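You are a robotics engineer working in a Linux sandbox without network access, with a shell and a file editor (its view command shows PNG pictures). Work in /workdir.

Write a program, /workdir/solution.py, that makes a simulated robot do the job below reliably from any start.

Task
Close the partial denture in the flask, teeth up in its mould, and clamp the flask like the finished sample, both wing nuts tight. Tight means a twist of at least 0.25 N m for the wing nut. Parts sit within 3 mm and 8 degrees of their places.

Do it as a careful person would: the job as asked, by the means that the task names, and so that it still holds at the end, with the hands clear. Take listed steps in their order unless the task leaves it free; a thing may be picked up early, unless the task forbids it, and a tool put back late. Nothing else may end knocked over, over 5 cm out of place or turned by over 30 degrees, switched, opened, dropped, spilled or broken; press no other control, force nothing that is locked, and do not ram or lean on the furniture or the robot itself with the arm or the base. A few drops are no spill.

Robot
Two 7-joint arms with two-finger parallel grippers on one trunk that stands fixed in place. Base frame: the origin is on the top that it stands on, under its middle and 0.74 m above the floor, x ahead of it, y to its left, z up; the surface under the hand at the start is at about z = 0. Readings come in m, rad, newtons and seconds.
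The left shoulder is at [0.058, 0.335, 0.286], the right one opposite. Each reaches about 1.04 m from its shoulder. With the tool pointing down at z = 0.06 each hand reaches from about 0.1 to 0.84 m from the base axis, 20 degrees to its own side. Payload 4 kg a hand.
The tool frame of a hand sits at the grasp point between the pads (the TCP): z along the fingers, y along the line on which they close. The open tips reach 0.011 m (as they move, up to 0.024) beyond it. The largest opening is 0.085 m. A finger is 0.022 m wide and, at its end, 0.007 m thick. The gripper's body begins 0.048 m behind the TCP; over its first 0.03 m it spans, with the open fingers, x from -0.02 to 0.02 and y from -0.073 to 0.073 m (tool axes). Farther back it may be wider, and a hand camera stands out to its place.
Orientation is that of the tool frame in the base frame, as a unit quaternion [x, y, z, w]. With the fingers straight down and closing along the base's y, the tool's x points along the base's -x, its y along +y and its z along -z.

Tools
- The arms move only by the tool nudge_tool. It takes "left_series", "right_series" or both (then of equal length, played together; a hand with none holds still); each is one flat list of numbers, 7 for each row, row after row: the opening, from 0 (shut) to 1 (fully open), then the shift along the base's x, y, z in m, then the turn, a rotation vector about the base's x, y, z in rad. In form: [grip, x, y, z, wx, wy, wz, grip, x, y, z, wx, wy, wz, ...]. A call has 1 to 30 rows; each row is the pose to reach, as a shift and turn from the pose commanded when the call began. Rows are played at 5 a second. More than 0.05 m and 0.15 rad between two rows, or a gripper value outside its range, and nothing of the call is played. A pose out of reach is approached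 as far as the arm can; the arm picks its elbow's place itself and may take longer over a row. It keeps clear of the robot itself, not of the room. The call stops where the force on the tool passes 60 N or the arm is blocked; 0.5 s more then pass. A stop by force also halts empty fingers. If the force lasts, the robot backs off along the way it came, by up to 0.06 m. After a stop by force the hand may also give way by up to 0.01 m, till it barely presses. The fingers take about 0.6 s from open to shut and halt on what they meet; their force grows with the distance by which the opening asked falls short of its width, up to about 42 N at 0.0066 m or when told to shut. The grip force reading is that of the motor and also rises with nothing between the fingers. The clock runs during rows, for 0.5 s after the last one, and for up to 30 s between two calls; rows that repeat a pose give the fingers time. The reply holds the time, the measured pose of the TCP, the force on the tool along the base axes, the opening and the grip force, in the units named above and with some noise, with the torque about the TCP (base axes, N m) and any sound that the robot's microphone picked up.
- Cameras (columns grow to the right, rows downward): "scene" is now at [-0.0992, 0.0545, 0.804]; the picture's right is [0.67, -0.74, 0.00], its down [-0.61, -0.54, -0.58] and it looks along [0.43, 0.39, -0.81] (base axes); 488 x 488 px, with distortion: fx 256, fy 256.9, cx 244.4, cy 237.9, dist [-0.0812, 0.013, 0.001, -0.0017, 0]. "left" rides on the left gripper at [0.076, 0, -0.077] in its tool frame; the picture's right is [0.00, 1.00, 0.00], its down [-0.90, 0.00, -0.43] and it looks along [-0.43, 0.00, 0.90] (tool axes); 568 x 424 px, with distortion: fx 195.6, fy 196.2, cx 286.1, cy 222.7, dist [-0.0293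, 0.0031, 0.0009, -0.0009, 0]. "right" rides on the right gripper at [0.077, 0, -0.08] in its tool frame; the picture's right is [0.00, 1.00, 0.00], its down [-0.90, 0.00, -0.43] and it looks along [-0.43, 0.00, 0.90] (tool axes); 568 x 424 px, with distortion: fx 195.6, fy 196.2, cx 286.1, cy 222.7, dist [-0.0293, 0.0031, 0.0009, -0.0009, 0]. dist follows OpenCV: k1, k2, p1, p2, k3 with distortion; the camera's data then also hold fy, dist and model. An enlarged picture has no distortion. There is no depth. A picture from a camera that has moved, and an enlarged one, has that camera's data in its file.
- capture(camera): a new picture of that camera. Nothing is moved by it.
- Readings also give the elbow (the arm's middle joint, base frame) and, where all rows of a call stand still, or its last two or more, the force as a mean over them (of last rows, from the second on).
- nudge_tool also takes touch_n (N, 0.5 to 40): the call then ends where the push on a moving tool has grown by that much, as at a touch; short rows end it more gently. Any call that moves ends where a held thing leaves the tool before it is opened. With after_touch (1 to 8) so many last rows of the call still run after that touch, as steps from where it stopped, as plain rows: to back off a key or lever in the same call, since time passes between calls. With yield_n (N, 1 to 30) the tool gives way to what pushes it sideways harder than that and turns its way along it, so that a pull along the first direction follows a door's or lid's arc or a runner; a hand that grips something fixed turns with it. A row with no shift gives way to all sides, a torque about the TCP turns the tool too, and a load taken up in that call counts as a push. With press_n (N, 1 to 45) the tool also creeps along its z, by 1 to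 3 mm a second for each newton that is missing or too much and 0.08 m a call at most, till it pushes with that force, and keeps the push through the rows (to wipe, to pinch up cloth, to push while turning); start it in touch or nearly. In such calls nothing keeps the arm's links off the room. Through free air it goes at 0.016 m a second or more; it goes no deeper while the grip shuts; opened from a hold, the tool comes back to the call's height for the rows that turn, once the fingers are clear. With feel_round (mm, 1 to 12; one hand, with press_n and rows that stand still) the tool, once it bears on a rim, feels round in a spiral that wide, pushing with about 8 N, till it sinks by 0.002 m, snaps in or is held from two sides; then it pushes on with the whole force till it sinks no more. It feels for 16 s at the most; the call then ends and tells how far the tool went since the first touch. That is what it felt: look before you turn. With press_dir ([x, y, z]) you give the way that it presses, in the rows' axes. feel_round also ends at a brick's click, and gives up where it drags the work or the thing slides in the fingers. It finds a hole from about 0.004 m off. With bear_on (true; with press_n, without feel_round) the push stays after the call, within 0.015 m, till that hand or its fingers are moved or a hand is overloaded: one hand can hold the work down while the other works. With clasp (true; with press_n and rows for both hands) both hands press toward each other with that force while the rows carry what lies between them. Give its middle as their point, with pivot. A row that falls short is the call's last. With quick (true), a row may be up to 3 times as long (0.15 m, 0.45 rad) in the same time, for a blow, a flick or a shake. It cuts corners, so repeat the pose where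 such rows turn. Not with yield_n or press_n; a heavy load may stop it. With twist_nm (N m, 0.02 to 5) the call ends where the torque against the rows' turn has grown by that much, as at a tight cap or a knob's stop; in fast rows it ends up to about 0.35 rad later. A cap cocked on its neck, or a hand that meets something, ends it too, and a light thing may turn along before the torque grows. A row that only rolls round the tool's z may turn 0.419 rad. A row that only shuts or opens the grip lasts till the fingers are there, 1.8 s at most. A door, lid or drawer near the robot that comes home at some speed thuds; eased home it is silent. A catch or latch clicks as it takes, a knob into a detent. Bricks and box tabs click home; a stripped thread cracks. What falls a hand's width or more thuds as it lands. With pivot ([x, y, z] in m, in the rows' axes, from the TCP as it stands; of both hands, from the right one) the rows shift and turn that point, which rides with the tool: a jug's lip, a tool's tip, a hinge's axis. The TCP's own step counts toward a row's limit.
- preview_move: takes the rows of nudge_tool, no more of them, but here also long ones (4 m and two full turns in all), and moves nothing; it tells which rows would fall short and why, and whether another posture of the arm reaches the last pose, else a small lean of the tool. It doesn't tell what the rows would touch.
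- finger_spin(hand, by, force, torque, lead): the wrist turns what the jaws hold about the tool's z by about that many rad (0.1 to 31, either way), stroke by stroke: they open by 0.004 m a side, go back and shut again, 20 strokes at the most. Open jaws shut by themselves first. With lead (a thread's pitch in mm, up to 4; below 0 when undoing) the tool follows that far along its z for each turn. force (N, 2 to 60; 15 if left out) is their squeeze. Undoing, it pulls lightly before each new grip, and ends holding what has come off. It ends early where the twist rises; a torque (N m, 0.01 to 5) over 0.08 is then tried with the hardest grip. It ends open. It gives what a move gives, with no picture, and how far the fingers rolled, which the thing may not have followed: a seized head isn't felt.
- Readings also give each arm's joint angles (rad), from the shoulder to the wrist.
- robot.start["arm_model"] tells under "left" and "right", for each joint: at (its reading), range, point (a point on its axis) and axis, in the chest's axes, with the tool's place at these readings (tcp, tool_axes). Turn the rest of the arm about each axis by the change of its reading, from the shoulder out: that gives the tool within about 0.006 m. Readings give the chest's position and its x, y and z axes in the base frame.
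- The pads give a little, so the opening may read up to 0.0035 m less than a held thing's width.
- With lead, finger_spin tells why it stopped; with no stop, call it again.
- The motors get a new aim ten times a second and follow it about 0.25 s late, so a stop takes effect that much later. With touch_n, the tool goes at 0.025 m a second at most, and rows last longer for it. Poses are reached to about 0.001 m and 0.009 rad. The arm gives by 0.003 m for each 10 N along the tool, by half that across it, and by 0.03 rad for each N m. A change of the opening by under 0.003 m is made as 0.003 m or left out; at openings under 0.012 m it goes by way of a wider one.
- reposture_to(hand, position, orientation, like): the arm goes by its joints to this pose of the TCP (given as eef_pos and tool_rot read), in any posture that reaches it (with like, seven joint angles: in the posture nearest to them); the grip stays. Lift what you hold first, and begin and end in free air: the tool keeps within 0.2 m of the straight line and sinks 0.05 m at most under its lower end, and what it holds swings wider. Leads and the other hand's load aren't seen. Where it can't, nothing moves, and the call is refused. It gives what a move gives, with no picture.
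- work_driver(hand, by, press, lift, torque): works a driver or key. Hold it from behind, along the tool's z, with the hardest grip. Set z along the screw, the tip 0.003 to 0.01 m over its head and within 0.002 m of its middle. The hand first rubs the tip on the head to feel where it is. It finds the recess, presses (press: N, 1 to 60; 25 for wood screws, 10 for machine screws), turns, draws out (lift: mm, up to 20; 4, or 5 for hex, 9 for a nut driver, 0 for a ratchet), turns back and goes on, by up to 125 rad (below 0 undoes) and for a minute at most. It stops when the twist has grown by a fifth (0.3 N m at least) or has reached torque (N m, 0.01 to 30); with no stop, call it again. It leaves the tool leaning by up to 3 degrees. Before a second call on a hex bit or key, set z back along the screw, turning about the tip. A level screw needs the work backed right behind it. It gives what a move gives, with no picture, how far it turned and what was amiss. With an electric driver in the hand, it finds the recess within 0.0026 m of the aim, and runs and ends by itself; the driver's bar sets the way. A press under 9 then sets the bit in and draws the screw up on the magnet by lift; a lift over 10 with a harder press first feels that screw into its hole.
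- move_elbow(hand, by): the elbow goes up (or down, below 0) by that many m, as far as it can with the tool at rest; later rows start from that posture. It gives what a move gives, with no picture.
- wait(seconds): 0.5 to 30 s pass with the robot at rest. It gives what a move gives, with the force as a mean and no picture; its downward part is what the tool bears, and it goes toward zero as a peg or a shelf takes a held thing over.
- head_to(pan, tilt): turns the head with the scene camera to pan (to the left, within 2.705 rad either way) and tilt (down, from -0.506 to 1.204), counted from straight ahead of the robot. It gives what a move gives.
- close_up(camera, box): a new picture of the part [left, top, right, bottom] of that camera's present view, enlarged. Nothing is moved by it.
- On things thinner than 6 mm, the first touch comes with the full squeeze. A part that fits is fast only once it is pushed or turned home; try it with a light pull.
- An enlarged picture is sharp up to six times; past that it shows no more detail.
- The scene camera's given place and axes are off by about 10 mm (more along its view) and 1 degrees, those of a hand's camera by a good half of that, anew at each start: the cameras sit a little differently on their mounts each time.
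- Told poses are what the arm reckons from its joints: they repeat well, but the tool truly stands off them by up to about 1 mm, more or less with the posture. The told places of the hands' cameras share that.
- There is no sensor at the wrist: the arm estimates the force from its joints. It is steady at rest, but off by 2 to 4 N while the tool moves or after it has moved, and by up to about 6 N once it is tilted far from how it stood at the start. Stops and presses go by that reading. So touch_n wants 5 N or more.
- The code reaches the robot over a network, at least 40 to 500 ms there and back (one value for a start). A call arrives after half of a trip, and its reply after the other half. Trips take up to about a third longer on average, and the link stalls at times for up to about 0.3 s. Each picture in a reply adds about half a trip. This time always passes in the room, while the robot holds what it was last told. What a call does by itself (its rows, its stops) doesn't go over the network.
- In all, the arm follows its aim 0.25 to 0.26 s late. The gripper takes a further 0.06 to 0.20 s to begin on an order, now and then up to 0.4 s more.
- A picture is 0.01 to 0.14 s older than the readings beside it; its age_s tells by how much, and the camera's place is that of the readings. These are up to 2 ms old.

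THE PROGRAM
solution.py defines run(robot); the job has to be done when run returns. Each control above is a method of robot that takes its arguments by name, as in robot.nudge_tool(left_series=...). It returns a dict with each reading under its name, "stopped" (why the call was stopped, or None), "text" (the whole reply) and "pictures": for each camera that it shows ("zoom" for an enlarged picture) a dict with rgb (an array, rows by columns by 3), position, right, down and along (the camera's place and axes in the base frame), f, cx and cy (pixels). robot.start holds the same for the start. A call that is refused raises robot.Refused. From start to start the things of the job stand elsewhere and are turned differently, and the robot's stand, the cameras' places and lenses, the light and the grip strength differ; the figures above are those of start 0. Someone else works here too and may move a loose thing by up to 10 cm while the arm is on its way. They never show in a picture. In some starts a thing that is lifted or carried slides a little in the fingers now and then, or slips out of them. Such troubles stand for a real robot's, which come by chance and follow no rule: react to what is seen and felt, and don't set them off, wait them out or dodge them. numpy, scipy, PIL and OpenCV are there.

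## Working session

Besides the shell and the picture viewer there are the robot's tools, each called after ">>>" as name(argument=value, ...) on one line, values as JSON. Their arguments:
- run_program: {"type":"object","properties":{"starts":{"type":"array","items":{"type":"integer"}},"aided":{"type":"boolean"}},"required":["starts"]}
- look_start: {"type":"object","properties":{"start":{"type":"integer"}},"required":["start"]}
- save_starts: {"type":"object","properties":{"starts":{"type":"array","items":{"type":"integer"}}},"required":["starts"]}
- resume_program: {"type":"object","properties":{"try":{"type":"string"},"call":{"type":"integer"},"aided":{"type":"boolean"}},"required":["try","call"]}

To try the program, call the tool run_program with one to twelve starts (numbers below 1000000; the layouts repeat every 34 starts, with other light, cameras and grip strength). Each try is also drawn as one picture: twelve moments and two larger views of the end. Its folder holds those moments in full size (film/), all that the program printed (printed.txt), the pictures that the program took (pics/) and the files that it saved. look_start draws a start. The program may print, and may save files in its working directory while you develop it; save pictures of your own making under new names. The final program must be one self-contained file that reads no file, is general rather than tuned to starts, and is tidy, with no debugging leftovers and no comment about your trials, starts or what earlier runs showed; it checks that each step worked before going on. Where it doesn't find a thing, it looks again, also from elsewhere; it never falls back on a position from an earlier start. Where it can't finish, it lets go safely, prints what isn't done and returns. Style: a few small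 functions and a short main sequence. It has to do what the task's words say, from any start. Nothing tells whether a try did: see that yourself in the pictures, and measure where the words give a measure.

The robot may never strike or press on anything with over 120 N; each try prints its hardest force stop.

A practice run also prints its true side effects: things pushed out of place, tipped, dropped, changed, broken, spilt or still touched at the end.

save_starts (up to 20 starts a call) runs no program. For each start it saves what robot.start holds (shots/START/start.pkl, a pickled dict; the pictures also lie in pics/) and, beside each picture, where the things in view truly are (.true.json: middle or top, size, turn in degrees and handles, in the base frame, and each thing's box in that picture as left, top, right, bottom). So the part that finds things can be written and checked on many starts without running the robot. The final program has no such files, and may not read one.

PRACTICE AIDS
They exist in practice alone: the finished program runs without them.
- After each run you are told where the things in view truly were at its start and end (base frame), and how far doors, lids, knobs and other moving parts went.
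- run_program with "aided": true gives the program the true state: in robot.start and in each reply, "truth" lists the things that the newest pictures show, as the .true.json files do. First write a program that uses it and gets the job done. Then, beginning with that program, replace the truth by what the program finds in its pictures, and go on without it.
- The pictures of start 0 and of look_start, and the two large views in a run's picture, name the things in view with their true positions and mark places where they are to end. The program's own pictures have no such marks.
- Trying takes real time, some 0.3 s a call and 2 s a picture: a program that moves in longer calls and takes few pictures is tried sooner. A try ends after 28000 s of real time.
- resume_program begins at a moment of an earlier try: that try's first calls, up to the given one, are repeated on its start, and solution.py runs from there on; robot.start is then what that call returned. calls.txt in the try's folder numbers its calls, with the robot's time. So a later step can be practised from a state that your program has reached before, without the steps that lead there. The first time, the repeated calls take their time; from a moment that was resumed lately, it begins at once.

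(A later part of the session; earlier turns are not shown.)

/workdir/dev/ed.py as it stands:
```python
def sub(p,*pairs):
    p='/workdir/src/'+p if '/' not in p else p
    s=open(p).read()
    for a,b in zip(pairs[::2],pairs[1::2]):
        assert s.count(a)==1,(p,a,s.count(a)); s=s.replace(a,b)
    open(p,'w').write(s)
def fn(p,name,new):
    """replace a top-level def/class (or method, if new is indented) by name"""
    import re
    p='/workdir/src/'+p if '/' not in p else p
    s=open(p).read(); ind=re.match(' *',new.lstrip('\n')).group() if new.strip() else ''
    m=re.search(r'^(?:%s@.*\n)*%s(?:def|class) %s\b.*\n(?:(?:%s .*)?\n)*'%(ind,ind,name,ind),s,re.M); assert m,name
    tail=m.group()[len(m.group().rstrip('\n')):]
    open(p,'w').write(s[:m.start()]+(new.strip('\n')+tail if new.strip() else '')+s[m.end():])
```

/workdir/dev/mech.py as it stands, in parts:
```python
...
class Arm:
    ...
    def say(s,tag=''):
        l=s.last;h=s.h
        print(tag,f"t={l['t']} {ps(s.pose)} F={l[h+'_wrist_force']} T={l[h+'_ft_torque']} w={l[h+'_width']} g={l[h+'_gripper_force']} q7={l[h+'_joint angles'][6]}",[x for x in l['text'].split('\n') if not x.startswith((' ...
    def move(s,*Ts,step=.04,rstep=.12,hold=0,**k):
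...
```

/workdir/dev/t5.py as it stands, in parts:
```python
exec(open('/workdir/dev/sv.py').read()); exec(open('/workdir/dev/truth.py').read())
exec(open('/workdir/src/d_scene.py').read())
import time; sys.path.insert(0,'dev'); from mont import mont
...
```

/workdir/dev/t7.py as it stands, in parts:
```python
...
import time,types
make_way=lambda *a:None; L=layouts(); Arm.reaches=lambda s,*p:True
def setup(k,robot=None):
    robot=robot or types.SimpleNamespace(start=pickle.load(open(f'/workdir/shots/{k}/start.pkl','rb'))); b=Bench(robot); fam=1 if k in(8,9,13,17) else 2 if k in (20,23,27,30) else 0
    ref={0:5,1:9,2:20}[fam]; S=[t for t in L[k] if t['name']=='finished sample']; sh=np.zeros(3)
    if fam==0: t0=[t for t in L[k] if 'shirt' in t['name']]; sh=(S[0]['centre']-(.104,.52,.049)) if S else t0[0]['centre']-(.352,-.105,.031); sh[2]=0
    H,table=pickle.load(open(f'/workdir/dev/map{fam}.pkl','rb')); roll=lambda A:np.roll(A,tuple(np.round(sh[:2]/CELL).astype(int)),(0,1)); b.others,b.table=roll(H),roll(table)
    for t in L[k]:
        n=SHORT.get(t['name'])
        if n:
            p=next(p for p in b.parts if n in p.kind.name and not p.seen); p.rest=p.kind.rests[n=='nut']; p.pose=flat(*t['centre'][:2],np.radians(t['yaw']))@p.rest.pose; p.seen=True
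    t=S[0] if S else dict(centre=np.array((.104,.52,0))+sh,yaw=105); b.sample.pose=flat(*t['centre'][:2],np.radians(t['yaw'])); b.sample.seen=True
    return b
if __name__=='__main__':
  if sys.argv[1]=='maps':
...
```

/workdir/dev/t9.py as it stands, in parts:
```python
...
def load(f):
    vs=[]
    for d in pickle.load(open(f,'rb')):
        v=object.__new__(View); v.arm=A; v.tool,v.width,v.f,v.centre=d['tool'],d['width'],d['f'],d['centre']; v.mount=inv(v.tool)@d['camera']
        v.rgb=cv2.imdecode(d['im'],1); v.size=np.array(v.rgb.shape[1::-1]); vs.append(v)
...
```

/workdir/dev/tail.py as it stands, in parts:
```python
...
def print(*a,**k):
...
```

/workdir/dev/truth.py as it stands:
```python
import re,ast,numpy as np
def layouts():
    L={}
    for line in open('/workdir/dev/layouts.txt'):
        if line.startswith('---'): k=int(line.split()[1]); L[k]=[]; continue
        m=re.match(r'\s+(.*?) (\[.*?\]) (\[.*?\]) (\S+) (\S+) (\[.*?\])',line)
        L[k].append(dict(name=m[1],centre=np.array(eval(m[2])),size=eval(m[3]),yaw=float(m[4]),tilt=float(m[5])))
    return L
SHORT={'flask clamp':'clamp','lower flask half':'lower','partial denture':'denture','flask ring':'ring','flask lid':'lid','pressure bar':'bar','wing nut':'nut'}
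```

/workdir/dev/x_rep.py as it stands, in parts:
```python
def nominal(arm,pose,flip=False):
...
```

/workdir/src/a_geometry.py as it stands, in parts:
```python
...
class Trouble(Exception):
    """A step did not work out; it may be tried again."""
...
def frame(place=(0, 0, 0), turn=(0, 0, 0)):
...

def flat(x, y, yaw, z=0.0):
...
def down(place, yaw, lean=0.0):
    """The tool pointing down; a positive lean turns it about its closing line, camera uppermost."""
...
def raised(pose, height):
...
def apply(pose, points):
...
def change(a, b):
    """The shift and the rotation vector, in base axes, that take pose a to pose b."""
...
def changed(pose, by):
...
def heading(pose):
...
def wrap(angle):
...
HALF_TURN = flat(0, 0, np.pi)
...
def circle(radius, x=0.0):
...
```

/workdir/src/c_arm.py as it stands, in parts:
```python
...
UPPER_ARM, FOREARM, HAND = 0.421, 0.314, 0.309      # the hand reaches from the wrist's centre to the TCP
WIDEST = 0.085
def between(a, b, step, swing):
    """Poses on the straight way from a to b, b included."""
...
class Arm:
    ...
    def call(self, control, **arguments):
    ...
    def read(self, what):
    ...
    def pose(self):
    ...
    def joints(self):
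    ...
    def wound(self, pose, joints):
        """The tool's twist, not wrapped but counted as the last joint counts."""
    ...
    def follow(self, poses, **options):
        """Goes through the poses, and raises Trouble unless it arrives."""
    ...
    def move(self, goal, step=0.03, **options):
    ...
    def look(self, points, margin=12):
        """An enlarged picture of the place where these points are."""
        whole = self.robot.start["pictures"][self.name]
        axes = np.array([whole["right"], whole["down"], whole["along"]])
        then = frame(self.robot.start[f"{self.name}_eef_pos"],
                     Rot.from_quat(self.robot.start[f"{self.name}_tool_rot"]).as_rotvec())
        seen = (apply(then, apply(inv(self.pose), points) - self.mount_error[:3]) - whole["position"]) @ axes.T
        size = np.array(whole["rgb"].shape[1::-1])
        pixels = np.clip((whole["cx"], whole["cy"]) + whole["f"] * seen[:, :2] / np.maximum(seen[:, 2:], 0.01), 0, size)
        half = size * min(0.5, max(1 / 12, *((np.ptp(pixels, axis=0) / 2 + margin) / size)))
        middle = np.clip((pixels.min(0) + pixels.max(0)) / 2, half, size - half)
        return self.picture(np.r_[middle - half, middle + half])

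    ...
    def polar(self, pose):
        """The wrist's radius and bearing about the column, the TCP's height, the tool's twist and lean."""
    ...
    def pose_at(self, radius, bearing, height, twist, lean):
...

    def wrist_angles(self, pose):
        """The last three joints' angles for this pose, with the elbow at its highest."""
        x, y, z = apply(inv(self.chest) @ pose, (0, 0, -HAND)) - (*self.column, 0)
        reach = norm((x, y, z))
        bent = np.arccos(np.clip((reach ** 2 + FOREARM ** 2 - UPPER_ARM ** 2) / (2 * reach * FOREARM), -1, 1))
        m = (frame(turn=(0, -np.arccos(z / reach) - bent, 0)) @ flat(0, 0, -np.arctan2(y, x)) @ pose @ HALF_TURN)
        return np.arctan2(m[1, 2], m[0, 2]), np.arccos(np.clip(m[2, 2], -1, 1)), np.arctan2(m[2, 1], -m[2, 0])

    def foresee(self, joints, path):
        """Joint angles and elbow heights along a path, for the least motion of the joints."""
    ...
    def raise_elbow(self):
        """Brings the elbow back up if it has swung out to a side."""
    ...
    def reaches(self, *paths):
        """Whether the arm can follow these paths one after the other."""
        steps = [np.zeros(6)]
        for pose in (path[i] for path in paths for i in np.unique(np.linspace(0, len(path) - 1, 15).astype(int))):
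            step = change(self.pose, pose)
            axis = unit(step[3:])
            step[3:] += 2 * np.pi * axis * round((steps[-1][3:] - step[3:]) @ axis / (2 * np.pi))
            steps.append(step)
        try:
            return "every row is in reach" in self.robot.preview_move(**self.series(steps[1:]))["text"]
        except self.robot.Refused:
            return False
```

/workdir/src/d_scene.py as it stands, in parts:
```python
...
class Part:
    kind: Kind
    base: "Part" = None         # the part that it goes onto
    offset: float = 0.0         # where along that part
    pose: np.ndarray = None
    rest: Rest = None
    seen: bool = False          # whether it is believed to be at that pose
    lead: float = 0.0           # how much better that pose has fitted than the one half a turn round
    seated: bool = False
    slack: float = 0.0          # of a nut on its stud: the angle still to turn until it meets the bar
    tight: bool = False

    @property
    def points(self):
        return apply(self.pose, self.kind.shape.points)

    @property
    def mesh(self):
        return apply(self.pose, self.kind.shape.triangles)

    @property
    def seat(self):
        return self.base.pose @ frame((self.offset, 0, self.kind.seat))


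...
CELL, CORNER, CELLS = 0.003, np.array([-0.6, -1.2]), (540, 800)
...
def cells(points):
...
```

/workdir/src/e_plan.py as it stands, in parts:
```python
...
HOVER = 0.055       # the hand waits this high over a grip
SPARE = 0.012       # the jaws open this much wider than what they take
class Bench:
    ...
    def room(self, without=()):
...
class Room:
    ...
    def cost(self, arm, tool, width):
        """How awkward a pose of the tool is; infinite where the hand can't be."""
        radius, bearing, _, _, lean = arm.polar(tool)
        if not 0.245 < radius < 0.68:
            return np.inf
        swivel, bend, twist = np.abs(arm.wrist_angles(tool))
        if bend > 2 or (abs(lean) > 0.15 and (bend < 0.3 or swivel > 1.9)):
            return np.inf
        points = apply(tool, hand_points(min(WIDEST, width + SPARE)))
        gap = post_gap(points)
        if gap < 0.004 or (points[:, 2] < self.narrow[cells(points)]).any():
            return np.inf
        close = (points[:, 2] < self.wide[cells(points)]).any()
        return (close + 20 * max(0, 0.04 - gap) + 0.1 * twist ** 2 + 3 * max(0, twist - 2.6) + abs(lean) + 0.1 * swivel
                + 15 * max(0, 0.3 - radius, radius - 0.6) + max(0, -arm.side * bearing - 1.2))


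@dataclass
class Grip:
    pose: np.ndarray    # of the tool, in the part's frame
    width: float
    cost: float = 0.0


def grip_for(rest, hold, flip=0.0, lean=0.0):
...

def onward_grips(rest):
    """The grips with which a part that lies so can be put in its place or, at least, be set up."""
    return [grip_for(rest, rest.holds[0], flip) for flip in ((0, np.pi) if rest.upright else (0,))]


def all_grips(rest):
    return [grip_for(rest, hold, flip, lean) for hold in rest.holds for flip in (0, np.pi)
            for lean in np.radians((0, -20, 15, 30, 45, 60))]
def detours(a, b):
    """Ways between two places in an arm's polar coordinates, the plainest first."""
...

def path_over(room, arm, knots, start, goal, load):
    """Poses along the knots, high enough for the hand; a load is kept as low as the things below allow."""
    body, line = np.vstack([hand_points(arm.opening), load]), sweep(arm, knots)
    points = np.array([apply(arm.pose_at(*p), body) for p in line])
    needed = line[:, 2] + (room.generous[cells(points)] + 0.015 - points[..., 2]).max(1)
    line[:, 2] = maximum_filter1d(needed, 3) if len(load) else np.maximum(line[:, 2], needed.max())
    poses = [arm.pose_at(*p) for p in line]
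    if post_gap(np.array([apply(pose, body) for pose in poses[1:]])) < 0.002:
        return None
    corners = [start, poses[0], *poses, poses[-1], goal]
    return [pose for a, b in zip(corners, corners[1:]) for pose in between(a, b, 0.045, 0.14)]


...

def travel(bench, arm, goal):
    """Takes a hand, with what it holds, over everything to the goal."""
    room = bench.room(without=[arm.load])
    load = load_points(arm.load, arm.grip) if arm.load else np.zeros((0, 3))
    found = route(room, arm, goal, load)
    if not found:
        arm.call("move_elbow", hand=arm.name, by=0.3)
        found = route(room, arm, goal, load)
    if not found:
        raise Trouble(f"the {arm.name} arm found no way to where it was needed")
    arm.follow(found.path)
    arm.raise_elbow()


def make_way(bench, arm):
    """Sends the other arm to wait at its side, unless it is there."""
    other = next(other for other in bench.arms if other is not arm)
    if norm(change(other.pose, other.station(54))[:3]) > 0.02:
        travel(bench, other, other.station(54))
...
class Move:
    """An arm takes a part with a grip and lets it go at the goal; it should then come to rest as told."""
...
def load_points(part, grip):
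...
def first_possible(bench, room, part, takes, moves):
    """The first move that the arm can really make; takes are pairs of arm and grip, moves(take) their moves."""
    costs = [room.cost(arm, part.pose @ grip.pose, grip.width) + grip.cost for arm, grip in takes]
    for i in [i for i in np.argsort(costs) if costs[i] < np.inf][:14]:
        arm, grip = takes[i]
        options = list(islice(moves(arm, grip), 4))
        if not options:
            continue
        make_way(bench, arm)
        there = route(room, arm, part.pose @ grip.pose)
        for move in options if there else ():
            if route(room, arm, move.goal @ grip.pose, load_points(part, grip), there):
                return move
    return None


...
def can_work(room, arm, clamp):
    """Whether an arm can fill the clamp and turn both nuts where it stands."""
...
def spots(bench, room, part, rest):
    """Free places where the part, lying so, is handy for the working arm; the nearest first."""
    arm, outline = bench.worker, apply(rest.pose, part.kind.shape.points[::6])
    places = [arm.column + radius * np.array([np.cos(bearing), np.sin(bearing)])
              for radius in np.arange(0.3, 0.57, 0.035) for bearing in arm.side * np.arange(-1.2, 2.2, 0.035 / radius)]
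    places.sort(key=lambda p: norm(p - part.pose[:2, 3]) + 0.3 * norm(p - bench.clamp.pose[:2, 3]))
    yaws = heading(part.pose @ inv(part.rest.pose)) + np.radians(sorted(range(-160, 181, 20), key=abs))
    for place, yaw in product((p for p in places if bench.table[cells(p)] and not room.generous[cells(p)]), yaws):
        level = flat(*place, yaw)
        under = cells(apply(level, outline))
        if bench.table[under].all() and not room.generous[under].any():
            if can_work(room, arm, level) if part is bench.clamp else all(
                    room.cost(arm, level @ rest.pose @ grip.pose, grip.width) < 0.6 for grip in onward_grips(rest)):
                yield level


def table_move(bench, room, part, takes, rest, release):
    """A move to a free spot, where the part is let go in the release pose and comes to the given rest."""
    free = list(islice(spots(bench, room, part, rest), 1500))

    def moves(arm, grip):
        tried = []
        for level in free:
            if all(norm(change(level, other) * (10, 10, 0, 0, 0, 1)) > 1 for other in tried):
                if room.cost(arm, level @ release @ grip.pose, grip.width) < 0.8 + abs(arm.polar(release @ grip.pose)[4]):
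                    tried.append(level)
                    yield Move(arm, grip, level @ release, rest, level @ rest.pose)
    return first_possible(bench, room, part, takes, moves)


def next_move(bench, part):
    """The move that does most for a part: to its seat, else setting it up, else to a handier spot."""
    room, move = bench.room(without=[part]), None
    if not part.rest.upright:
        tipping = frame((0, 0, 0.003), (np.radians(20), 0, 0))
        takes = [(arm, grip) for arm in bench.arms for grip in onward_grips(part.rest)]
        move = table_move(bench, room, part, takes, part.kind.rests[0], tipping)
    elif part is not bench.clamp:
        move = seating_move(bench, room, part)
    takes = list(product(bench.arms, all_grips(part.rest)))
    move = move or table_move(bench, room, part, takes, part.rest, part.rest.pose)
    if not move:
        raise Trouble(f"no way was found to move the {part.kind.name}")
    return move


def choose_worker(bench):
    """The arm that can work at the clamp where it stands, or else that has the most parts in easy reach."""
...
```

```bash
cd /workdir && cat dev/x_rep.py | head -14; cat > dev/t11.py <<'EOF'
import pickle,glob
exec(''.join(open(f).read() for f in sorted(glob.glob('/workdir/src/[a-e]_*.py'))))
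exec(open('/workdir/dev/x_rep.py').read().split('def run')[0])
np.set_printoptions(precision=0,suppress=True,linewidth=200)
class R: start=pickle.load(open('shots/0/start.pkl','rb'))
a=Arm(R,'left'); r=np.radians
print(np.degrees(a.model['range']))
for lean in (50,70):
  for rad in (.3,.38,.46,.54,.62):
    out=[]
    for tw in (0,20,40,60,90,120,140,160):
        T1=a.pose_at(rad,.5,.04,r(tw),r(lean)); T0=down(T1[:3,3],heading(T1))
        p=a.polar(T0)
        if not .25<p[0]<.68: out.append(' '*24); continue
        q=nominal(a,T0); F=a.foresee(np.array(q),[T0]+between(T0,T1,.04,.05))
        out.append(f"e{F[:,7].min()*100:3.0f} {np.degrees(F[-1,4]):4.0f}{np.degrees(F[-1,5]):4.0f}{np.degrees(F[-1,6]):5.0f} r{p[0]*100:2.0f} |")
    print(lean,rad,*out)
EOF
python dev/t11.py
```

```text
def nominal(arm,pose,flip=False):
    x,y,z=apply(pose,(0,0,-HAND))-np.r_[arm.column,.286]; b=np.arctan2(y,x); r=np.hypot(x,y); d=np.hypot(r,z)
    q2=np.arctan2(r,z)-np.arccos((d*d+.4208**2-.3143**2)/(2*d*.4208)); q4=np.arccos((d*d-.4208**2-.3143**2)/(2*.4208*.3143))
    fore=Rot.from_euler('ZY',[b,q2+q4]).as_matrix()
    a,q6,c=Rot.from_matrix(fore.T@(pose@HALF_TURN)[:3,:3]).as_euler('ZYZ')
    if flip: a,q6,c=wrap(a+np.pi),-q6,wrap(c+np.pi)
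    return np.array([-arm.side*b,q2,0,q4,arm.side*a,q6,arm.side*c])
def run(robot):
    robot=Spy(robot); a=Arm(robot,'left'); R=np.radians
    def go(pose,flip=False):
        q=nominal(a,pose,flip); t=ST['t']; t0=time.time()
        try: r=a.call('reposture_to',hand=a.name,position=pose[:3,3].tolist(),orientation=Rot.from_matrix(pose[:3,:3]).as_quat().tolist(),like=q.tolist())
        except robot.Refused: return
        log(f"dt {ST['t']-t:.1f} real {time.time()-t0:.1f}",np.degrees(q).round(),np.degrees(a.read('joint angles')).round(),change(pose,a.pose)*1e3)
[[-175.  175.]
 [-126.  126.]
 [-175.  175.]
 [   2.  145.]
 [-175.  175.]
 [-117.  117.]
 [-175.  175.]]
50 0.3 e 55    0 -55   -0 r54 | e 54   -8 -51  -21 r53 | e 51  -13 -40  -41 r50 | e 47  -12 -25  -62 r47 | e 45   -5  -2  -91 r38 | e 46   -4  21 -112 r27 |                                                  
50 0.38 e 52    0 -41   -0 r62 | e 52   -6 -36  -24 r61 | e 49   -7 -25  -49 r58 | e 46   -1 -11  -73 r54 | e 45   10  12 -104 r45 | e 49   13  35 -128 r33 | e 52    8  47 -140 r25 |                         
50 0.46                                                   e 47    1 -13  -57 r66 | e 45    9   1  -82 r61 | e 46   19  25 -111 r52 | e 50   19  48 -132 r40 | e 51   14  60 -145 r32 | e 53    6  69 -161 r25 |
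50 0.54                                                                                                     e 46   23  38 -111 r59 | e 48   21  61 -131 r47 | e 49   15  73 -145 r39 | e 50    8  81 -161 r33 |
50 0.62                                                                                                     e 43   25  52 -108 r66 | e 44   21  74 -127 r54 | e 44   16  86 -142 r46 | e 45    8  95 -159 r41 |
70 0.3 e 45    0 -86   -0 r59 | e 43  -19 -79  -24 r58 | e 39  -32 -60  -45 r55 | e 31  -34 -33  -64 r51 | e 26  -20   0  -92 r42 | e 29  -13  26 -110 r30 |                                                  
70 0.38 e 46    0 -71   -0 r67 | e 43  -18 -62  -26 r66 | e 35  -27 -40  -51 r63 | e 27  -19 -15  -78 r58 | e 28    1  13 -109 r48 | e 35    8  39 -128 r34 |                                                  
70 0.46                                                                            e 26   -5  -3  -91 r66 | e 31   16  25 -119 r54 | e 38   19  53 -135 r40 | e 41   14  68 -145 r30 |                         
70 0.54                                                                                                     e 33   25  39 -122 r61 | e 38   24  67 -134 r47 | e 40   18  82 -145 r37 | e 42    9  93 -160 r29 |
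70 0.62                                                                                                                              e 35   26  81 -130 r54 | e 37   20  96 -141 r44 | e 38   11 107 -158 r36 |
```

View /workdir/start0/pics/000_scene.png

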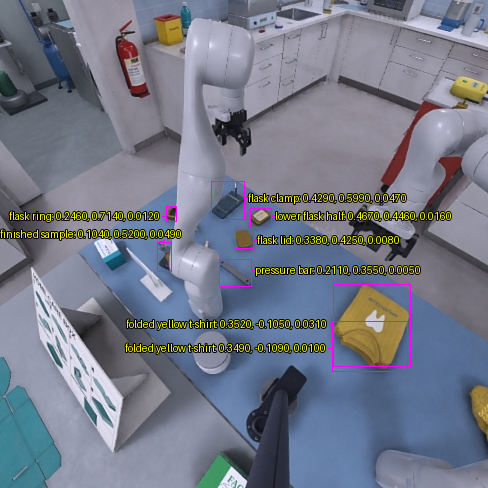

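```bash
cd /workdir && cat > /tmp/e.py <<'EOF'
exec(open('dev/ed.py').read())
sub('e_plan.py',
"""        return (close + 20 * max(0, 0.04 - gap) + 0.1 * twist ** 2 + 3 * max(0, twist - 2.6) + abs(lean) + 0.1 * swivel
                + 15 * max(0, 0.3 - radius, radius - 0.6) + max(0, -arm.side * bearing - 1.2))""",
"""        return (close + 20 * max(0, 0.04 - gap) + 0.1 * twist ** 2 + 3 * max(0, twist - 2.6) + abs(lean)
                + 0.3 * swivel ** 2 + 15 * max(0, 0.3 - radius, radius - 0.6) + max(0, -arm.side * bearing - 1.2))""",
"""            if can_work(room, arm, level) if part is bench.clamp else all(
                    room.cost(arm, level @ rest.pose @ grip.pose, grip.width) < 0.6 for grip in onward_grips(rest)):""",
"""            if can_work(room, arm, level) if part is bench.clamp else np.mean(
                    [room.cost(arm, level @ rest.pose @ grip.pose, grip.width) for grip in onward_grips(rest)]) < 0.6:""")
fn('e_plan.py','onward_grips','''
def onward_grips(rest):
    """The grips with which a part that lies so can be put in its place or, at least, be set up."""
    if rest.upright:
        return [grip_for(rest, rest.holds[0], flip) for flip in (0, np.pi)]
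    return [grip_for(rest, rest.holds[0], 0, -0.35)]
''')
fn('e_plan.py','table_move','''
def table_move(bench, room, part, takes, rest, release):
    """A move to a free spot, where the part is let go in the release pose and comes to the given rest."""
    free = list(islice(spots(bench, room, part, rest), 1500))

    def moves(arm, grip):
        costs = [room.cost(arm, level @ release @ grip.pose, grip.width) + 2 * norm(level[:2, 3] - part.pose[:2, 3])
                 for level in free]
        tried = list(part.former)
        for level in (free[i] for i in np.argsort(costs) if costs[i] < np.inf):
            if all(norm(change(level @ rest.pose, other) * (10, 10, 0, 1, 1, 1)) > 1 for other in tried):
                tried.append(level @ rest.pose)
                yield Move(arm, grip, level @ release, rest, level @ rest.pose)
    return first_possible(bench, room, part, takes, moves)
''')
sub('e_plan.py',"""        takes = [(arm, grip) for arm in bench.arms for grip in onward_grips(part.rest)]
""","""        grips = onward_grips(part.rest) + [grip_for(part.rest, part.rest.holds[0])]
        grips[1].cost = 0.8
        takes = list(product(bench.arms, grips))
""","""    takes = list(product(bench.arms, all_grips(part.rest)))
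""","""    if not move:
        part.former.append(part.pose)
    takes = list(product(bench.arms, all_grips(part.rest)))
""")
sub('d_scene.py',"""    seated: bool = False
""","""    former: list = field(default_factory=list)      # poses from which it had to be moved to another spot
    seated: bool = False
""")
EOF
python /tmp/e.py; cat > dev/t12.py <<'EOF'
# offline planning on the true layouts with a kinematic stand-in for the robot
exec(open('/workdir/dev/t7.py').read().split("if __name__")[0].replace("make_way=lambda *a:None; ","").replace("; Arm.reaches=lambda s,*p:True",""))
exec(open('/workdir/dev/x_rep.py').read().split('def run')[0])
class Fake:
    class Refused(Exception): pass
    def __init__(s,k): s.start=pickle.load(open(f'/workdir/shots/{k}/start.pkl','rb')); s.r={k:v for k,v in s.start.items() if k.startswith(('left_','right_'))}; s.prev=0; s.low=1
    def arm(s,k): n=next(x for x in k if x.endswith('_series')); a=Arm(s,n[:-7]); a.readings=s.r; return a,np.array(k[n]).reshape(-1,7)
    def go(s,a,rows):
        P=[]; last=np.zeros(6)
        for r in rows[:,1:]:
            n=int(max(norm(r[:3]-last[:3])/.05,norm(r[3:]-last[3:])/.3))+1; p0=changed(a.pose,last)
            P+=between(p0,changed(a.pose,r),.05,.2); last=r
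        F=a.foresee(a.joints,P); R=a.model['range']; ok=((F[:,:7]>=R[:,0]-.03)&(F[:,:7]<=R[:,1]+.03)).all()
        return P[-1],F,ok
    def put(s,a,T,q,e):
        n=a.name; s.r=dict(s.r); s.r[n+'_eef_pos']=T[:3,3]; s.r[n+'_tool_rot']=Rot.from_matrix(T[:3,:3]).as_quat(); s.r[n+'_joint angles']=q
        b=-a.side*q[0]; s.r[n+'_elbow']=np.r_[a.column+.421*np.sin(q[1])*np.array([np.cos(b),np.sin(b)]),e]
    def nudge_tool(s,**k):
        a,rows=s.arm(k); T,F,ok=s.go(a,rows); s.low=min(s.low,F[:,7].min())
        if not ok: print('   limit!',np.degrees(F[-1,:7]).round())
        s.put(a,T,F[-1,:7],F[-1,7]); return dict(s.r,stopped=None)
    def preview_move(s,**k):
        s.prev+=1; a,rows=s.arm(k); return dict(text='every row is in reach' if s.go(a,rows)[2] else 'no')
    def move_elbow(s,hand,by):
        a=Arm(s,hand); a.readings=s.r; q=nominal(a,a.pose); q[6]=a.joints[6]+wrap(q[6]-a.joints[6]); F=a.foresee(q,[a.pose]); s.put(a,a.pose,F[-1,:7],F[-1,7]); return dict(s.r,stopped=None)
def carry(b,p,m):
    a=m.arm; a.opening=min(WIDEST,m.grip.width+SPARE); T=p.pose@m.grip.pose; travel(b,a,raised(T,HOVER)); a.move(T); a.load,a.grip=p,m.grip; a.move(raised(T,.015))
    travel(b,a,raised(m.goal@m.grip.pose,.012 if m.rest else .112-m.goal[2,3])); a.move(m.goal@m.grip.pose); a.load=None; a.move(raised(a.pose,.04))
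if __name__=='__main__':
  for k in map(int,sys.argv[1:]):
    R=Fake(k); b=setup(k,R); t=time.time(); choose_worker(b); out=[]
    for a in b.arms: make_way(b,a)
    for p in b.parts:
        for i in range(5):
            if p.seated or (p is b.clamp and can_work(b.room([p]),b.worker,p.pose)): break
            try:
                m=next_move(b,p); q=m.arm.polar(p.pose@m.grip.pose); e=m.arm.polar(m.goal@m.grip.pose); carry(b,p,m)
            except Trouble as e:
                out.append(p.kind.name[-4:]+' FAIL '+str(e)); p.seated=True; p.pose=p.seat if p.base else p.pose
                for a in b.arms: a.load=None
                break
            if m.rest is None: p.pose=m.goal; p.seated=True
            else:
                out.append(f"{p.kind.name[-4:] if m.rest is p.rest else 'UP'}:{m.arm.name[0]} w{m.grip.width*1e3:.0f} l{np.degrees(q[4]):.0f} t{np.degrees(q[3]):.0f}>{np.degrees(e[3]):.0f} d{norm(m.goal[:2,3]-p.pose[:2,3])*100:.0f}")
                p.pose,p.rest=m.result,m.rest
    print(k,b.worker.name[0],round(time.time()-t),R.prev,round(R.low,2),'; '.join(out),flush=True)
EOF
(python dev/t12.py $(seq 0 2 33) > /tmp/a.txt 2>&1 & python dev/t12.py $(seq 1 2 33) > /tmp/b.txt 2>&1; wait); cat /tmp/a.txt /tmp/b.txt
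```

```text
0 l 8 48 0.38 ture:l w10 l-20 t-8>28 d7;  bar:r w22 l15 t16>9 d16; UP:l w40 l-0 t-73>141 d10; UP:l w40 l-20 t-4>136 d1
2 l 7 39 0.37  bar:r w22 l15 t2>-9 d12; UP:l w40 l-0 t-136>-141 d11;  nut FAIL the left arm found no way to where it was needed
4 l 10 47 0.36  bar:l w22 l-20 t52>25 d11; UP:l w40 l-0 t-154>-141 d15;  nut:l w40 l-20 t-48>66 d9; UP:l w40 l-20 t-81>136 d8
6 l 8 50 0.36  lid:r w78 l-0 t-57>18 d19;  bar:r w22 l15 t23>-15 d8; UP:l w40 l-0 t-3>-141 d27; UP:l w40 l-20 t-93>90 d9
8 r 8 59 0.38 lamp:r w8 l-20 t-62>20 d12; half:l w78 l-0 t87>-15 d23;  lid:l w56 l15 t-70>6 d15; UP:r w40 l-20 t2>-138 d5;  nut:r w40 l-0 t88>-79 d5; UP:r w40 l-20 t85>137 d9
10 l 7 42 0.38 lamp:l w8 l-0 t83>13 d2; UP:l w40 l-20 t15>139 d7; UP:l w40 l-20 t-144>-93 d7
12 l 7 44 0.39  bar:r w22 l15 t-14>-4 d11; UP:l w40 l-20 t66>138 d11; UP:l w40 l-20 t62>-138 d18
14 l 10 54 0.44  lid:r w56 l-20 t-98>4 d22;  bar:r w22 l15 t37>-0 d8; UP:l w40 l-20 t-2>-140 d6;  nut:l w40 l-0 t-0>82 d1; UP:l w40 l-20 t-85>137 d14
16 l 6 42 0.36  bar:l w22 l-20 t55>-18 d8; UP:l w40 l-0 t171>-142 d15; UP:l w40 l-20 t2>-136 d6
18 l 9 47 0.42 lamp:l w8 l-20 t31>-14 d3;  nut:l w40 l-0 t-136>92 d4; UP:l w40 l-20 t-71>-138 d13; UP:l w40 l-20 t-81>-135 d4
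20 l 11 56 0.36 lamp:l w8 l-20 t103>-22 d61; half:r w78 l-0 t66>36 d29; UP:r w40 l-20 t-33>-119 d36;  nut:r w40 l45 t172>137 d42; UP:l w40 l-20 t50>-140 d1
22 l 6 44 0.35  bar:r w22 l15 t-16>-4 d13; UP:l w40 l-20 t-14>137 d10; UP:l w40 l-0 t139>143 d3
24 l 6 42 0.36  bar:l w22 l-20 t33>-30 d9; UP:l w40 l-20 t-5>138 d6; UP:l w40 l-0 t-179>143 d5
26 l 8 49 0.35  lid:r w56 l-0 t-77>1 d20;  nut:l w40 l-20 t61>-77 d1; UP:l w40 l-20 t75>-137 d5; UP:l w40 l-20 t11>137 d3
28 l 6 42 0.39  bar:l w22 l-20 t-28>-34 d10; UP:l w40 l-20 t-24>-136 d1; UP:l w40 l-20 t-49>-138 d7
30 l 9 56 0.4 lamp:l w8 l-0 t-11>-18 d45; half:r w78 l-0 t-41>16 d27; UP:r w40 l-20 t-60>-119 d22;  nut:r w40 l45 t178>-119 d47; UP:l w40 l-20 t1>144 d1
32 l 8 56 0.4  lid:r w56 l15 t-70>-11 d30;  bar:r w22 l15 t14>7 d17; UP:l w40 l-20 t56>137 d4;  nut:r w40 l45 t26>-34 d21; UP:l w40 l-20 t18>140 d23
1 l 9 49 0.37  lid:r w56 l15 t31>4 d17;  bar:l w22 l-20 t-47>19 d9; UP:l w40 l-0 t-32>153 d2; UP:l w40 l-20 t-95>135 d5
3 l 8 43 0.47 lamp:l w8 l-20 t35>-20 d4;  bar:r w22 l15 t11>8 d22;  nut FAIL the left arm found no way to where it was needed; UP:l w40 l-20 t-32>136 d10
5 l 6 44 0.43  bar:r w22 l15 t-5>-19 d9; UP:l w40 l-20 t69>138 d11; UP:l w40 l-20 t-88>94 d9
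7 l 6 42 0.37  bar:l w22 l-20 t55>-17 d7; UP:l w40 l-20 t99>-140 d5; UP:l w40 l-0 t-123>-143 d9
9 r 5 45 0.42 ring:r w78 l-20 t-17>-2 d13;  bar:l w22 l-0 t15>3 d11;  nut FAIL the right arm found no way to where it was needed; UP:l w40 l-20 t90>89 d20
11 l 8 43 0.37  nut:l w40 l-0 t69>-74 d5; UP:l w40 l-20 t94>-135 d7; UP:l w40 l-20 t-13>-137 d3
13 r 9 63 0.38 lamp:r w8 l-20 t-23>35 d27;  lid:l w56 l-0 t39>3 d18;  bar:l w22 l-0 t35>7 d10;  nut:r w18 l-0 t-108>-6 d0; UP:r w40 l-20 t-75>140 d15;  nut:r w40 l-0 t39>98 d1; UP:r w40 l-20 t-68>136 d4
15 l 7 46 0.43  lid:l w56 l-20 t6>17 d12;  bar:l w22 l-20 t18>-20 d17; UP:l w40 l-20 t48>-140 d1; UP:l w40 l-20 t-26>-138 d2
17 r 11 71 0.43 half:l w56 l15 t-32>23 d33; ture:l w10 l-0 t-86>7 d6;  lid:l w78 l-20 t-68>-12 d5;  bar:l w22 l-0 t18>4 d15;  nut:r w40 l-20 t23>-69 d6; UP:r w40 l-20 t70>137 d14;  nut:l w18 l30 t-1>116 d32; UP:r w40 l-20 t71>140 d32
19 l 6 44 0.37  bar:r w22 l30 t23>14 d17; UP:l w40 l-20 t-54>136 d5; UP:l w40 l-20 t86>-137 d2
21 l 6 44 0.35  bar:r w22 l15 t-2>-11 d15; UP:l w40 l-20 t92>92 d2; UP:l w40 l-20 t-40>-136 d9
23 l 14 64 0.39 lamp:l w8 l-0 t62>-30 d13; ture:l w10 l-20 t-130>-19 d36; ring:r w56 l-20 t2>3 d39;  lid:r w78 l-20 t-85>43 d26; UP:l w40 l-0 t143>-120 d33;  nut:l w40 l-0 t-34>-1 d30; UP:l w40 l-20 t-1>138 d19
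25 l 9 55 0.35 half:l w56 l-20 t-0>-34 d14;  lid:l w56 l-20 t-13>-26 d10;  bar:l w22 l45 t-162>132 d43; UP:l w40 l-20 t-11>-135 d2;  nut:l w18 l-20 t15>21 d9; UP:l w40 l-20 t-45>-135 d19
27 l 9 55 0.47 lamp:r w8 l-0 t-66>2 d7; half:r w56 l-0 t-43>10 d30; ture:l w10 l-20 t7>-21 d25; UP:r w40 l-20 t-50>-119 d27; UP:r w40 l-20 t-22>-125 d37
29 l 6 44 0.36  bar:r w22 l15 t26>-12 d8; UP:l w40 l-20 t-92>137 d4; UP:l w40 l-20 t26>-136 d25
31 l 9 54 0.37 lamp:l w8 l-20 t-17>-67 d24;  bar:l w22 l45 t-164>130 d41;  nut:l w40 l-0 t-56>73 d4; UP:l w40 l-20 t-94>-140 d9;  nut:l w40 l-0 t-66>78 d1; UP:l w40 l-20 t-86>138 d3
33 l 9 48 0.36  bar:l w22 l45 t137>132 d26; UP:l w40 l-20 t36>-138 d9;  nut:l w40 l-0 t-46>82 d3; UP:l w40 l-20 t-81>139 d7
```

```bash
cd /workdir && cat > dev/t13.py <<'EOF'
exec(open('/workdir/dev/t12.py').read().split("if __name__=='__main__':\n  for")[0])
_travel=travel
def travel(b,a,g):
    try: _travel(b,a,g)
    except Trouble:
        d=lambda p:np.r_[p[0],np.degrees(p[1]),p[2],np.degrees(p[3:])].round(2)
        print('FAIL from',d(a.polar(a.pose)),np.degrees(a.joints).round(),'to',d(a.polar(g)),'load',a.load and a.load.kind.name)
        room=b.room([a.load]); load=load_points(a.load,a.grip) if a.load else np.zeros((0,3)); A,B=a.polar(a.pose),a.polar(g); A[3]=a.twist
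        for t in B[3]+np.array([0,-2,2])*np.pi:
            if abs(t)<3.7:
                for kn in detours(A,np.r_[B[:3],t,B[4]]):
                    p=path_over(room,a,kn,a.pose,g,load)
                    if p: F=a.foresee(a.joints,p); print('   ',round(t,1),np.degrees(F[:,5].min()).round(),F[:,7].min().round(2),np.degrees(F[-1,:7]).round(),a.reaches(p))
        raise
exec("if __name__=='__main__':\n  for"+open('/workdir/dev/t12.py').read().split("if __name__=='__main__':\n  for")[1])
EOF
python dev/t13.py 2 3 9
```

```text
FAIL from [  0.43  22.06   0.04 116.94  -0.  ] [ -22.   39.   -0.  108.    0.   33. -117.] to [   0.6    81.63    0.04 -142.63   70.  ] load wing nut
    -2.5 4.0 0.16 [-109.  109.  -95.   65.   41.  103.   98.] True
    -2.5 20.0 0.17 [-109.  107.  -92.   65.   38.  101.  100.] True
    -2.5 15.0 0.19 [-109.  104.  -86.   65.   33.   99.  104.] True
    -2.5 33.0 0.27 [-107.   94.  -66.   65.   16.   93.  117.] True
    -2.5 29.0 0.19 [-109.  104.  -86.   65.   33.   99.  104.] True
    -2.5 32.0 0.25 [-107.   95.  -69.   65.   19.   94.  114.] True
2 l 7 45 0.37  bar:r w22 l15 t2>-9 d12; UP:l w40 l-0 t-136>-141 d11;  nut FAIL the left arm found no way to where it was needed
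FAIL from [  0.53  45.71   0.04 165.29  -0.  ] [ -46.   47.   -0.   88.    0.   45. -165.] to [   0.59   72.48    0.04 -141.48   70.  ] load wing nut
    -2.5 13.0 0.15 [-100.  109.  -95.   67.   41.  101.   97.] True
    -2.5 20.0 0.15 [-100.  109.  -95.   67.   41.  101.   97.] True
    -2.5 17.0 0.16 [-100.  108.  -94.   67.   39.  100.   98.] True
    -2.5 32.0 0.21 [-100.  101.  -79.   67.   28.   95.  107.] True
    -2.5 41.0 0.17 [-100.  107.  -91.   67.   37.   99.   99.] True
    -2.5 32.0 0.22 [-100.  100.  -79.   67.   28.   95.  107.] True
3 l 8 49 0.47 lamp:l w8 l-20 t35>-20 d4;  bar:r w22 l15 t11>8 d22;  nut FAIL the left arm found no way to where it was needed; UP:l w40 l-20 t-32>136 d10
FAIL from [   0.3   -37.81    0.04 -130.19   -0.  ] [ -38.   30.   -0.  133.    0.   17. -130.] to [  0.6  -51.41   0.04 143.41  70.  ] load wing nut
    2.5 11.0 0.16 [-78. 108. -94.  64.  40. 103.  99.] True
    2.5 10.0 0.15 [-78. 109. -97.  64.  42. 104.  98.] True
    2.5 10.0 0.16 [-78. 108. -94.  64.  40. 103.  99.] True
    2.5 17.0 0.23 [-78.  99. -76.  64.  25.  97. 110.] True
    2.5 17.0 0.19 [-78. 104. -86.  64.  33. 100. 104.] True
    2.5 17.0 0.23 [-78.  99. -76.  64.  25.  97. 110.] True
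9 r 6 51 0.42 ring:r w78 l-20 t-17>-2 d13;  bar:l w22 l-0 t15>3 d11;  nut FAIL the right arm found no way to where it was needed; UP:l w40 l-20 t90>89 d20
```

```bash
cd /workdir && cat > /tmp/e.py <<'EOF'
exec(open('dev/ed.py').read())
fn('c_arm.py','wrist_angles','''
    def posture(self, pose):
        """The joint angles for this pose with the elbow at its highest."""
        x, y, z = apply(inv(self.chest) @ pose, (0, 0, -HAND)) - (*self.column, 0)
        reach, bearing = norm((x, y, z)), np.arctan2(y, x)
        upper, fore = (np.arccos(z / reach) + sign * np.arccos(min(1, (reach ** 2 + a ** 2 - b ** 2) / (2 * reach * a)))
                       for sign, a, b in ((-1, UPPER_ARM, FOREARM), (1, FOREARM, UPPER_ARM)))
        m = frame(turn=(0, -fore, 0)) @ flat(0, 0, -bearing) @ pose @ HALF_TURN
        return np.array([-self.side * bearing, upper, 0, fore - upper, self.side * np.arctan2(m[1, 2], m[0, 2]),
                         np.arccos(np.clip(m[2, 2], -1, 1)), self.side * np.arctan2(m[2, 1], -m[2, 0])])
''')
sub('e_plan.py',"np.abs(arm.wrist_angles(tool))","np.abs(arm.posture(tool)[4:])",
'''@dataclass
class Route:
    path: list
    joints: np.ndarray      # at its end


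''','',
"""    corners = [start, poses[0], *poses, poses[-1], goal]
""","""    corners = [start, poses[0], *poses, poses[-1], *([goal] if land else [])]
""","def path_over(room, arm, knots, start, goal, load):","def path_over(room, arm, knots, start, goal, load, land):",
"if route(room, arm, move.goal @ grip.pose, load_points(part, grip), there):","if route(room, arm, move.goal @ grip.pose, load_points(part, grip), before=there):",
"""        costs = [room.cost(arm, level @ release @ grip.pose, grip.width) + 2 * norm(level[:2, 3] - part.pose[:2, 3])
                 for level in free]
""","""        tools, start = [level @ release @ grip.pose for level in free], arm.polar(part.pose @ grip.pose)
        costs = [room.cost(arm, tool, grip.width) + norm((arm.polar(tool) - start) * (2, 0.8, 0, 0.1, 0)) for tool in tools]
""")
fn('e_plan.py','route','''
def route(room, arm, goal, load=np.zeros((0, 3)), before=(), land=True):
    """Poses that lead over all that is in between to the goal, or to above it, in a good posture; or None.

    They start where the arm is or, to plan ahead, at the end of the poses given as before.
    """
    start, joints = (before[-1], arm.posture(before[-1])) if before else (arm.pose, arm.joints)
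    a, b = arm.polar(start), arm.polar(goal)
    a[3] = arm.wound(start, joints)
    twists = sorted((t for t in b[3] + np.array([0, -2, 2]) * np.pi if abs(t) < 3.7), key=lambda t: abs(t - a[3]) + 2 * abs(t))
    for knots in (way for ways in zip(*[detours(a, np.r_[b[:3], t, b[4]]) for t in twists]) for way in ways):
        path = path_over(room, arm, knots, start, goal, load, land)
        if path:
            postures = arm.foresee(joints, path)
            if (postures[:, 5].min() > min(0.06, joints[5] - 0.03) and postures[:, 7].min() > min(0.36, postures[0, 7] - 0.02)
                    and arm.reaches(*([before] if before else []), path)):
                return path
    return None
''')
fn('e_plan.py','travel','''
def travel(bench, arm, goal):
    """Takes a hand, with what it holds, over everything to the goal."""
    room = bench.room(without=[arm.load])
    load = load_points(arm.load, arm.grip) if arm.load else np.zeros((0, 3))
    path = route(room, arm, goal, load)
    if not path:
        radius, bearing, height, twist, _ = arm.polar(down(goal[:3, 3], heading(goal)))
        upright = route(room, arm, arm.pose_at(np.clip(radius, 0.32, 0.58), bearing, height, twist, 0), load, land=False)
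        if upright:
            arm.follow(upright)
        arm.call("move_elbow", hand=arm.name, by=0.3)
        path = route(room, arm, goal, load)
    if not path:
        raise Trouble(f"the {arm.name} arm found no way to where it was needed")
    arm.follow(path)
    arm.raise_elbow()
''')
sub('dev/t12.py',"q=nominal(a,a.pose);","q=a.posture(a.pose);")
EOF
python /tmp/e.py; (python dev/t12.py $(seq 0 2 33) > /tmp/a.txt 2>&1 & python dev/t12.py $(seq 1 2 33) > /tmp/b.txt 2>&1; wait); cat /tmp/a.txt /tmp/b.txt | grep -E "FAIL|limit|Error|^(20|23|25|27|30|31|33|17|13) "; awk '{print $5}' /tmp/a.txt /tmp/b.txt | sort | head -4
```

```text
20 l 15 134 0.45 lamp:l w8 l-20 t103>-39 d62; half:r w78 l-0 t66>36 d29; UP:r w40 l-20 t-33>116 d43;  nut FAIL no way was found to move the wing nut
30 l 11 57 0.39 lamp:l w8 l-0 t-11>-18 d45; half:r w78 l-0 t-41>16 d27; UP:r w40 l-20 t-60>117 d29;  nut:r w40 l45 t178>-89 d50; UP:l w40 l-20 t12>139 d44
13 r 8 59 0.37 lamp:r w8 l-20 t-23>-110 d27;  lid:l w56 l-0 t39>1 d18;  bar:l w22 l-0 t35>7 d10;  nut:r w18 l-0 t-108>-6 d0; UP:r w40 l-20 t-75>-138 d18; UP:r w40 l-0 t-141>-141 d7
17 r 12 71 0.39 half:l w56 l15 t-32>23 d33; ture:l w10 l-0 t-86>-32 d6;  lid:l w78 l-20 t-68>-8 d10;  bar:l w22 l-0 t18>4 d15;  nut:r w40 l-20 t23>63 d13; UP:r w40 l-20 t-84>137 d7;  nut:l w18 l30 t-1>116 d32; UP:r w40 l-20 t71>-136 d47
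23 l 14 64 0.37 lamp:l w8 l-0 t62>49 d13; ture:l w10 l-20 t-130>-19 d36; ring:r w56 l-20 t2>-63 d39;  lid:r w78 l-20 t-85>29 d29; UP:l w40 l-0 t143>153 d35;  nut:l w40 l-0 t-34>-40 d27; UP:l w40 l-20 t-31>138 d16
25 l 9 50 0.44 half:l w56 l-20 t-0>-44 d15;  lid:l w56 l-20 t-13>23 d11;  bar FAIL no way was found to move the pressure bar; UP:l w40 l-20 t-11>135 d10;  nut:l w18 l-20 t15>34 d10; UP:l w40 l-20 t-33>-93 d26
27 l 11 55 0.36 lamp:r w8 l-0 t-66>-35 d29; half:r w56 l-0 t-43>-9 d37; ture:l w10 l-20 t7>-28 d17; UP:r w40 l-20 t-50>114 d31; UP:r w40 l-20 t-22>123 d40
31 l 11 62 0.38 lamp:l w8 l-20 t-17>-67 d24;  bar:l w22 l60 t-167>146 d31;  nut:l w40 l-0 t-56>-85 d9; UP:l w40 l-20 t81>137 d33;  nut:l w40 l-0 t-66>73 d5; UP:l w40 l-20 t-92>92 d11
   limit! [-66.  40.   8. 140. -55.  34. 185.]
   limit! [-64.  37.  10. 140. -52.  37. 181.]
33 l 9 64 0.35  bar:l w22 l30 t-128>-110 d21; UP:l w40 l-20 t36>93 d37; UP:l w40 l-0 t134>143 d14
0.35
0.35
0.35
0.36
```

```bash
cd /workdir && cat > dev/t14.py <<'EOF'
exec(open('/workdir/dev/t12.py').read().split("if __name__=='__main__':\n  for")[0])
ims=[]
for k,name in ((20,'wing nut'),(25,'pressure bar'),(31,'pressure bar'),(33,'pressure bar')):
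    R=Fake(k); b=setup(k,R); choose_worker(b); H=b.room().narrow
    im=cv2.applyColorMap((np.sqrt(H/.2)*255).astype(np.uint8),cv2.COLORMAP_TURBO)
    for a in b.arms:
        c=cells(a.column)
        for r in (.046,.245,.68): cv2.circle(im,(int(c[1]),int(c[0])),int(r/CELL),(255,255,255),1)
    ims.append(im[::-1,::-1][30:430,100:700])
    for p in b.parts:
        if p.kind.name==name:
            room=b.room([p]); T=list(product(b.arms,all_grips(p.rest))); C=[room.cost(a,p.pose@g.pose,g.width)+g.cost for a,g in T]
            print(k,name,p.pose[:2,3].round(3),np.degrees(heading(p.pose)).round())
            for i in np.argsort(C)[:5]:
                a,g=T[i]; P=a.polar(p.pose@g.pose)
                if C[i]<np.inf: make_way(b,a); print('   ',a.name,round(C[i],2),g.width,P[0].round(2),np.degrees(P[[1,3,4]]).round(),np.degrees(a.posture(p.pose@g.pose)).round(),bool(route(room,a,p.pose@g.pose)))
cv2.imwrite('dev/m.png',np.vstack([np.hstack(ims[:2]),np.hstack(ims[2:])]))
EOF
python dev/t14.py
```

```text
20 wing nut [ 0.213 -0.3  ] 41.0
    left 0.5 0.04 0.59 [-79.  30.  15.] [ 79.  56.   0.  73.  12.  38. -39.] True
    left 0.91 0.04 0.59 [-79.  30.  15.] [ 79.  55.   0.  74.  12.  38. -39.] True
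    left 1.13 0.04 0.57 [ -81. -148.  -20.] [ 81.  54.   0.  80.  20.  31. 132.] True
    left 1.13 0.04 0.67 [-76.  27.  -0.] [ 76.  65.   0.  50.  -0.  65. -27.] True
    right 1.2 0.04 0.25 [-16. -33. -20.] [-16.  35.   0. 144. -31.  21.  -2.] True
20 wing nut [-0.033 -0.371] -94.0
    left 2.64 0.018 0.62 [-99.   5.  15.] [99. 59.  0. 65.  2. 41. -6.] False
    right 3.36 0.04 0.34 [-176.  172.   45.] [-176.   50.    0.  126.   -7.   49.  179.] True
    right 3.72 0.04 0.28 [-174.  170.   30.] [-174.   40.    0.  139.  -10.   31.  180.] True
    right 3.77 0.04 0.34 [-176.  172.   45.] [-176.   50.    0.  127.   -8.   48.  179.] True
    right 4.18 0.018 0.3 [-113. -161.   45.] [-113.   50.    0.  135.   21.   40.  178.] True
25 pressure bar [0.146 0.357] 86.0
    left 3.96 0.022 0.33 [  71. -165.   60.] [ -71.   61.    0.  126.  -16.   53. -178.] True
    left 3.96 0.022 0.28 [  68. -162.   45.] [ -68.   50.    0.  138.  -21.   37. -176.] True
31 pressure bar [0.138 0.403] 95.0
    left 3.42 0.022 0.31 [  79. -164.   45.] [ -79.   50.    0.  132.  -16.   43. -179.] True
    left 3.7 0.022 0.36 [  82. -167.   60.] [ -82.   61.    0.  120.  -14.   59. -180.] True
33 pressure bar [0.236 0.45 ] 123.0
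    right 2.27 0.022 0.66 [63. 60. 45.] [ 63.  71.   0.  53. -58.  47.  98.] True
    right 2.65 0.022 0.63 [59. 64. 60.] [ 59.  75.   0.  58. -82.  52. 124.] True
    left 3.46 0.022 0.31 [-14. 137.  45.] [ 14.  50.   0. 132.  44.  44. 178.] True
    left 3.53 0.022 0.32 [  81. -138.   45.] [ -81.   50.    0.  131.  -42.   45. -179.] True
    left 3.65 0.022 0.35 [-20. 143.  60.] [ 20.  61.   0. 122.  38.  58. 178.] True
```

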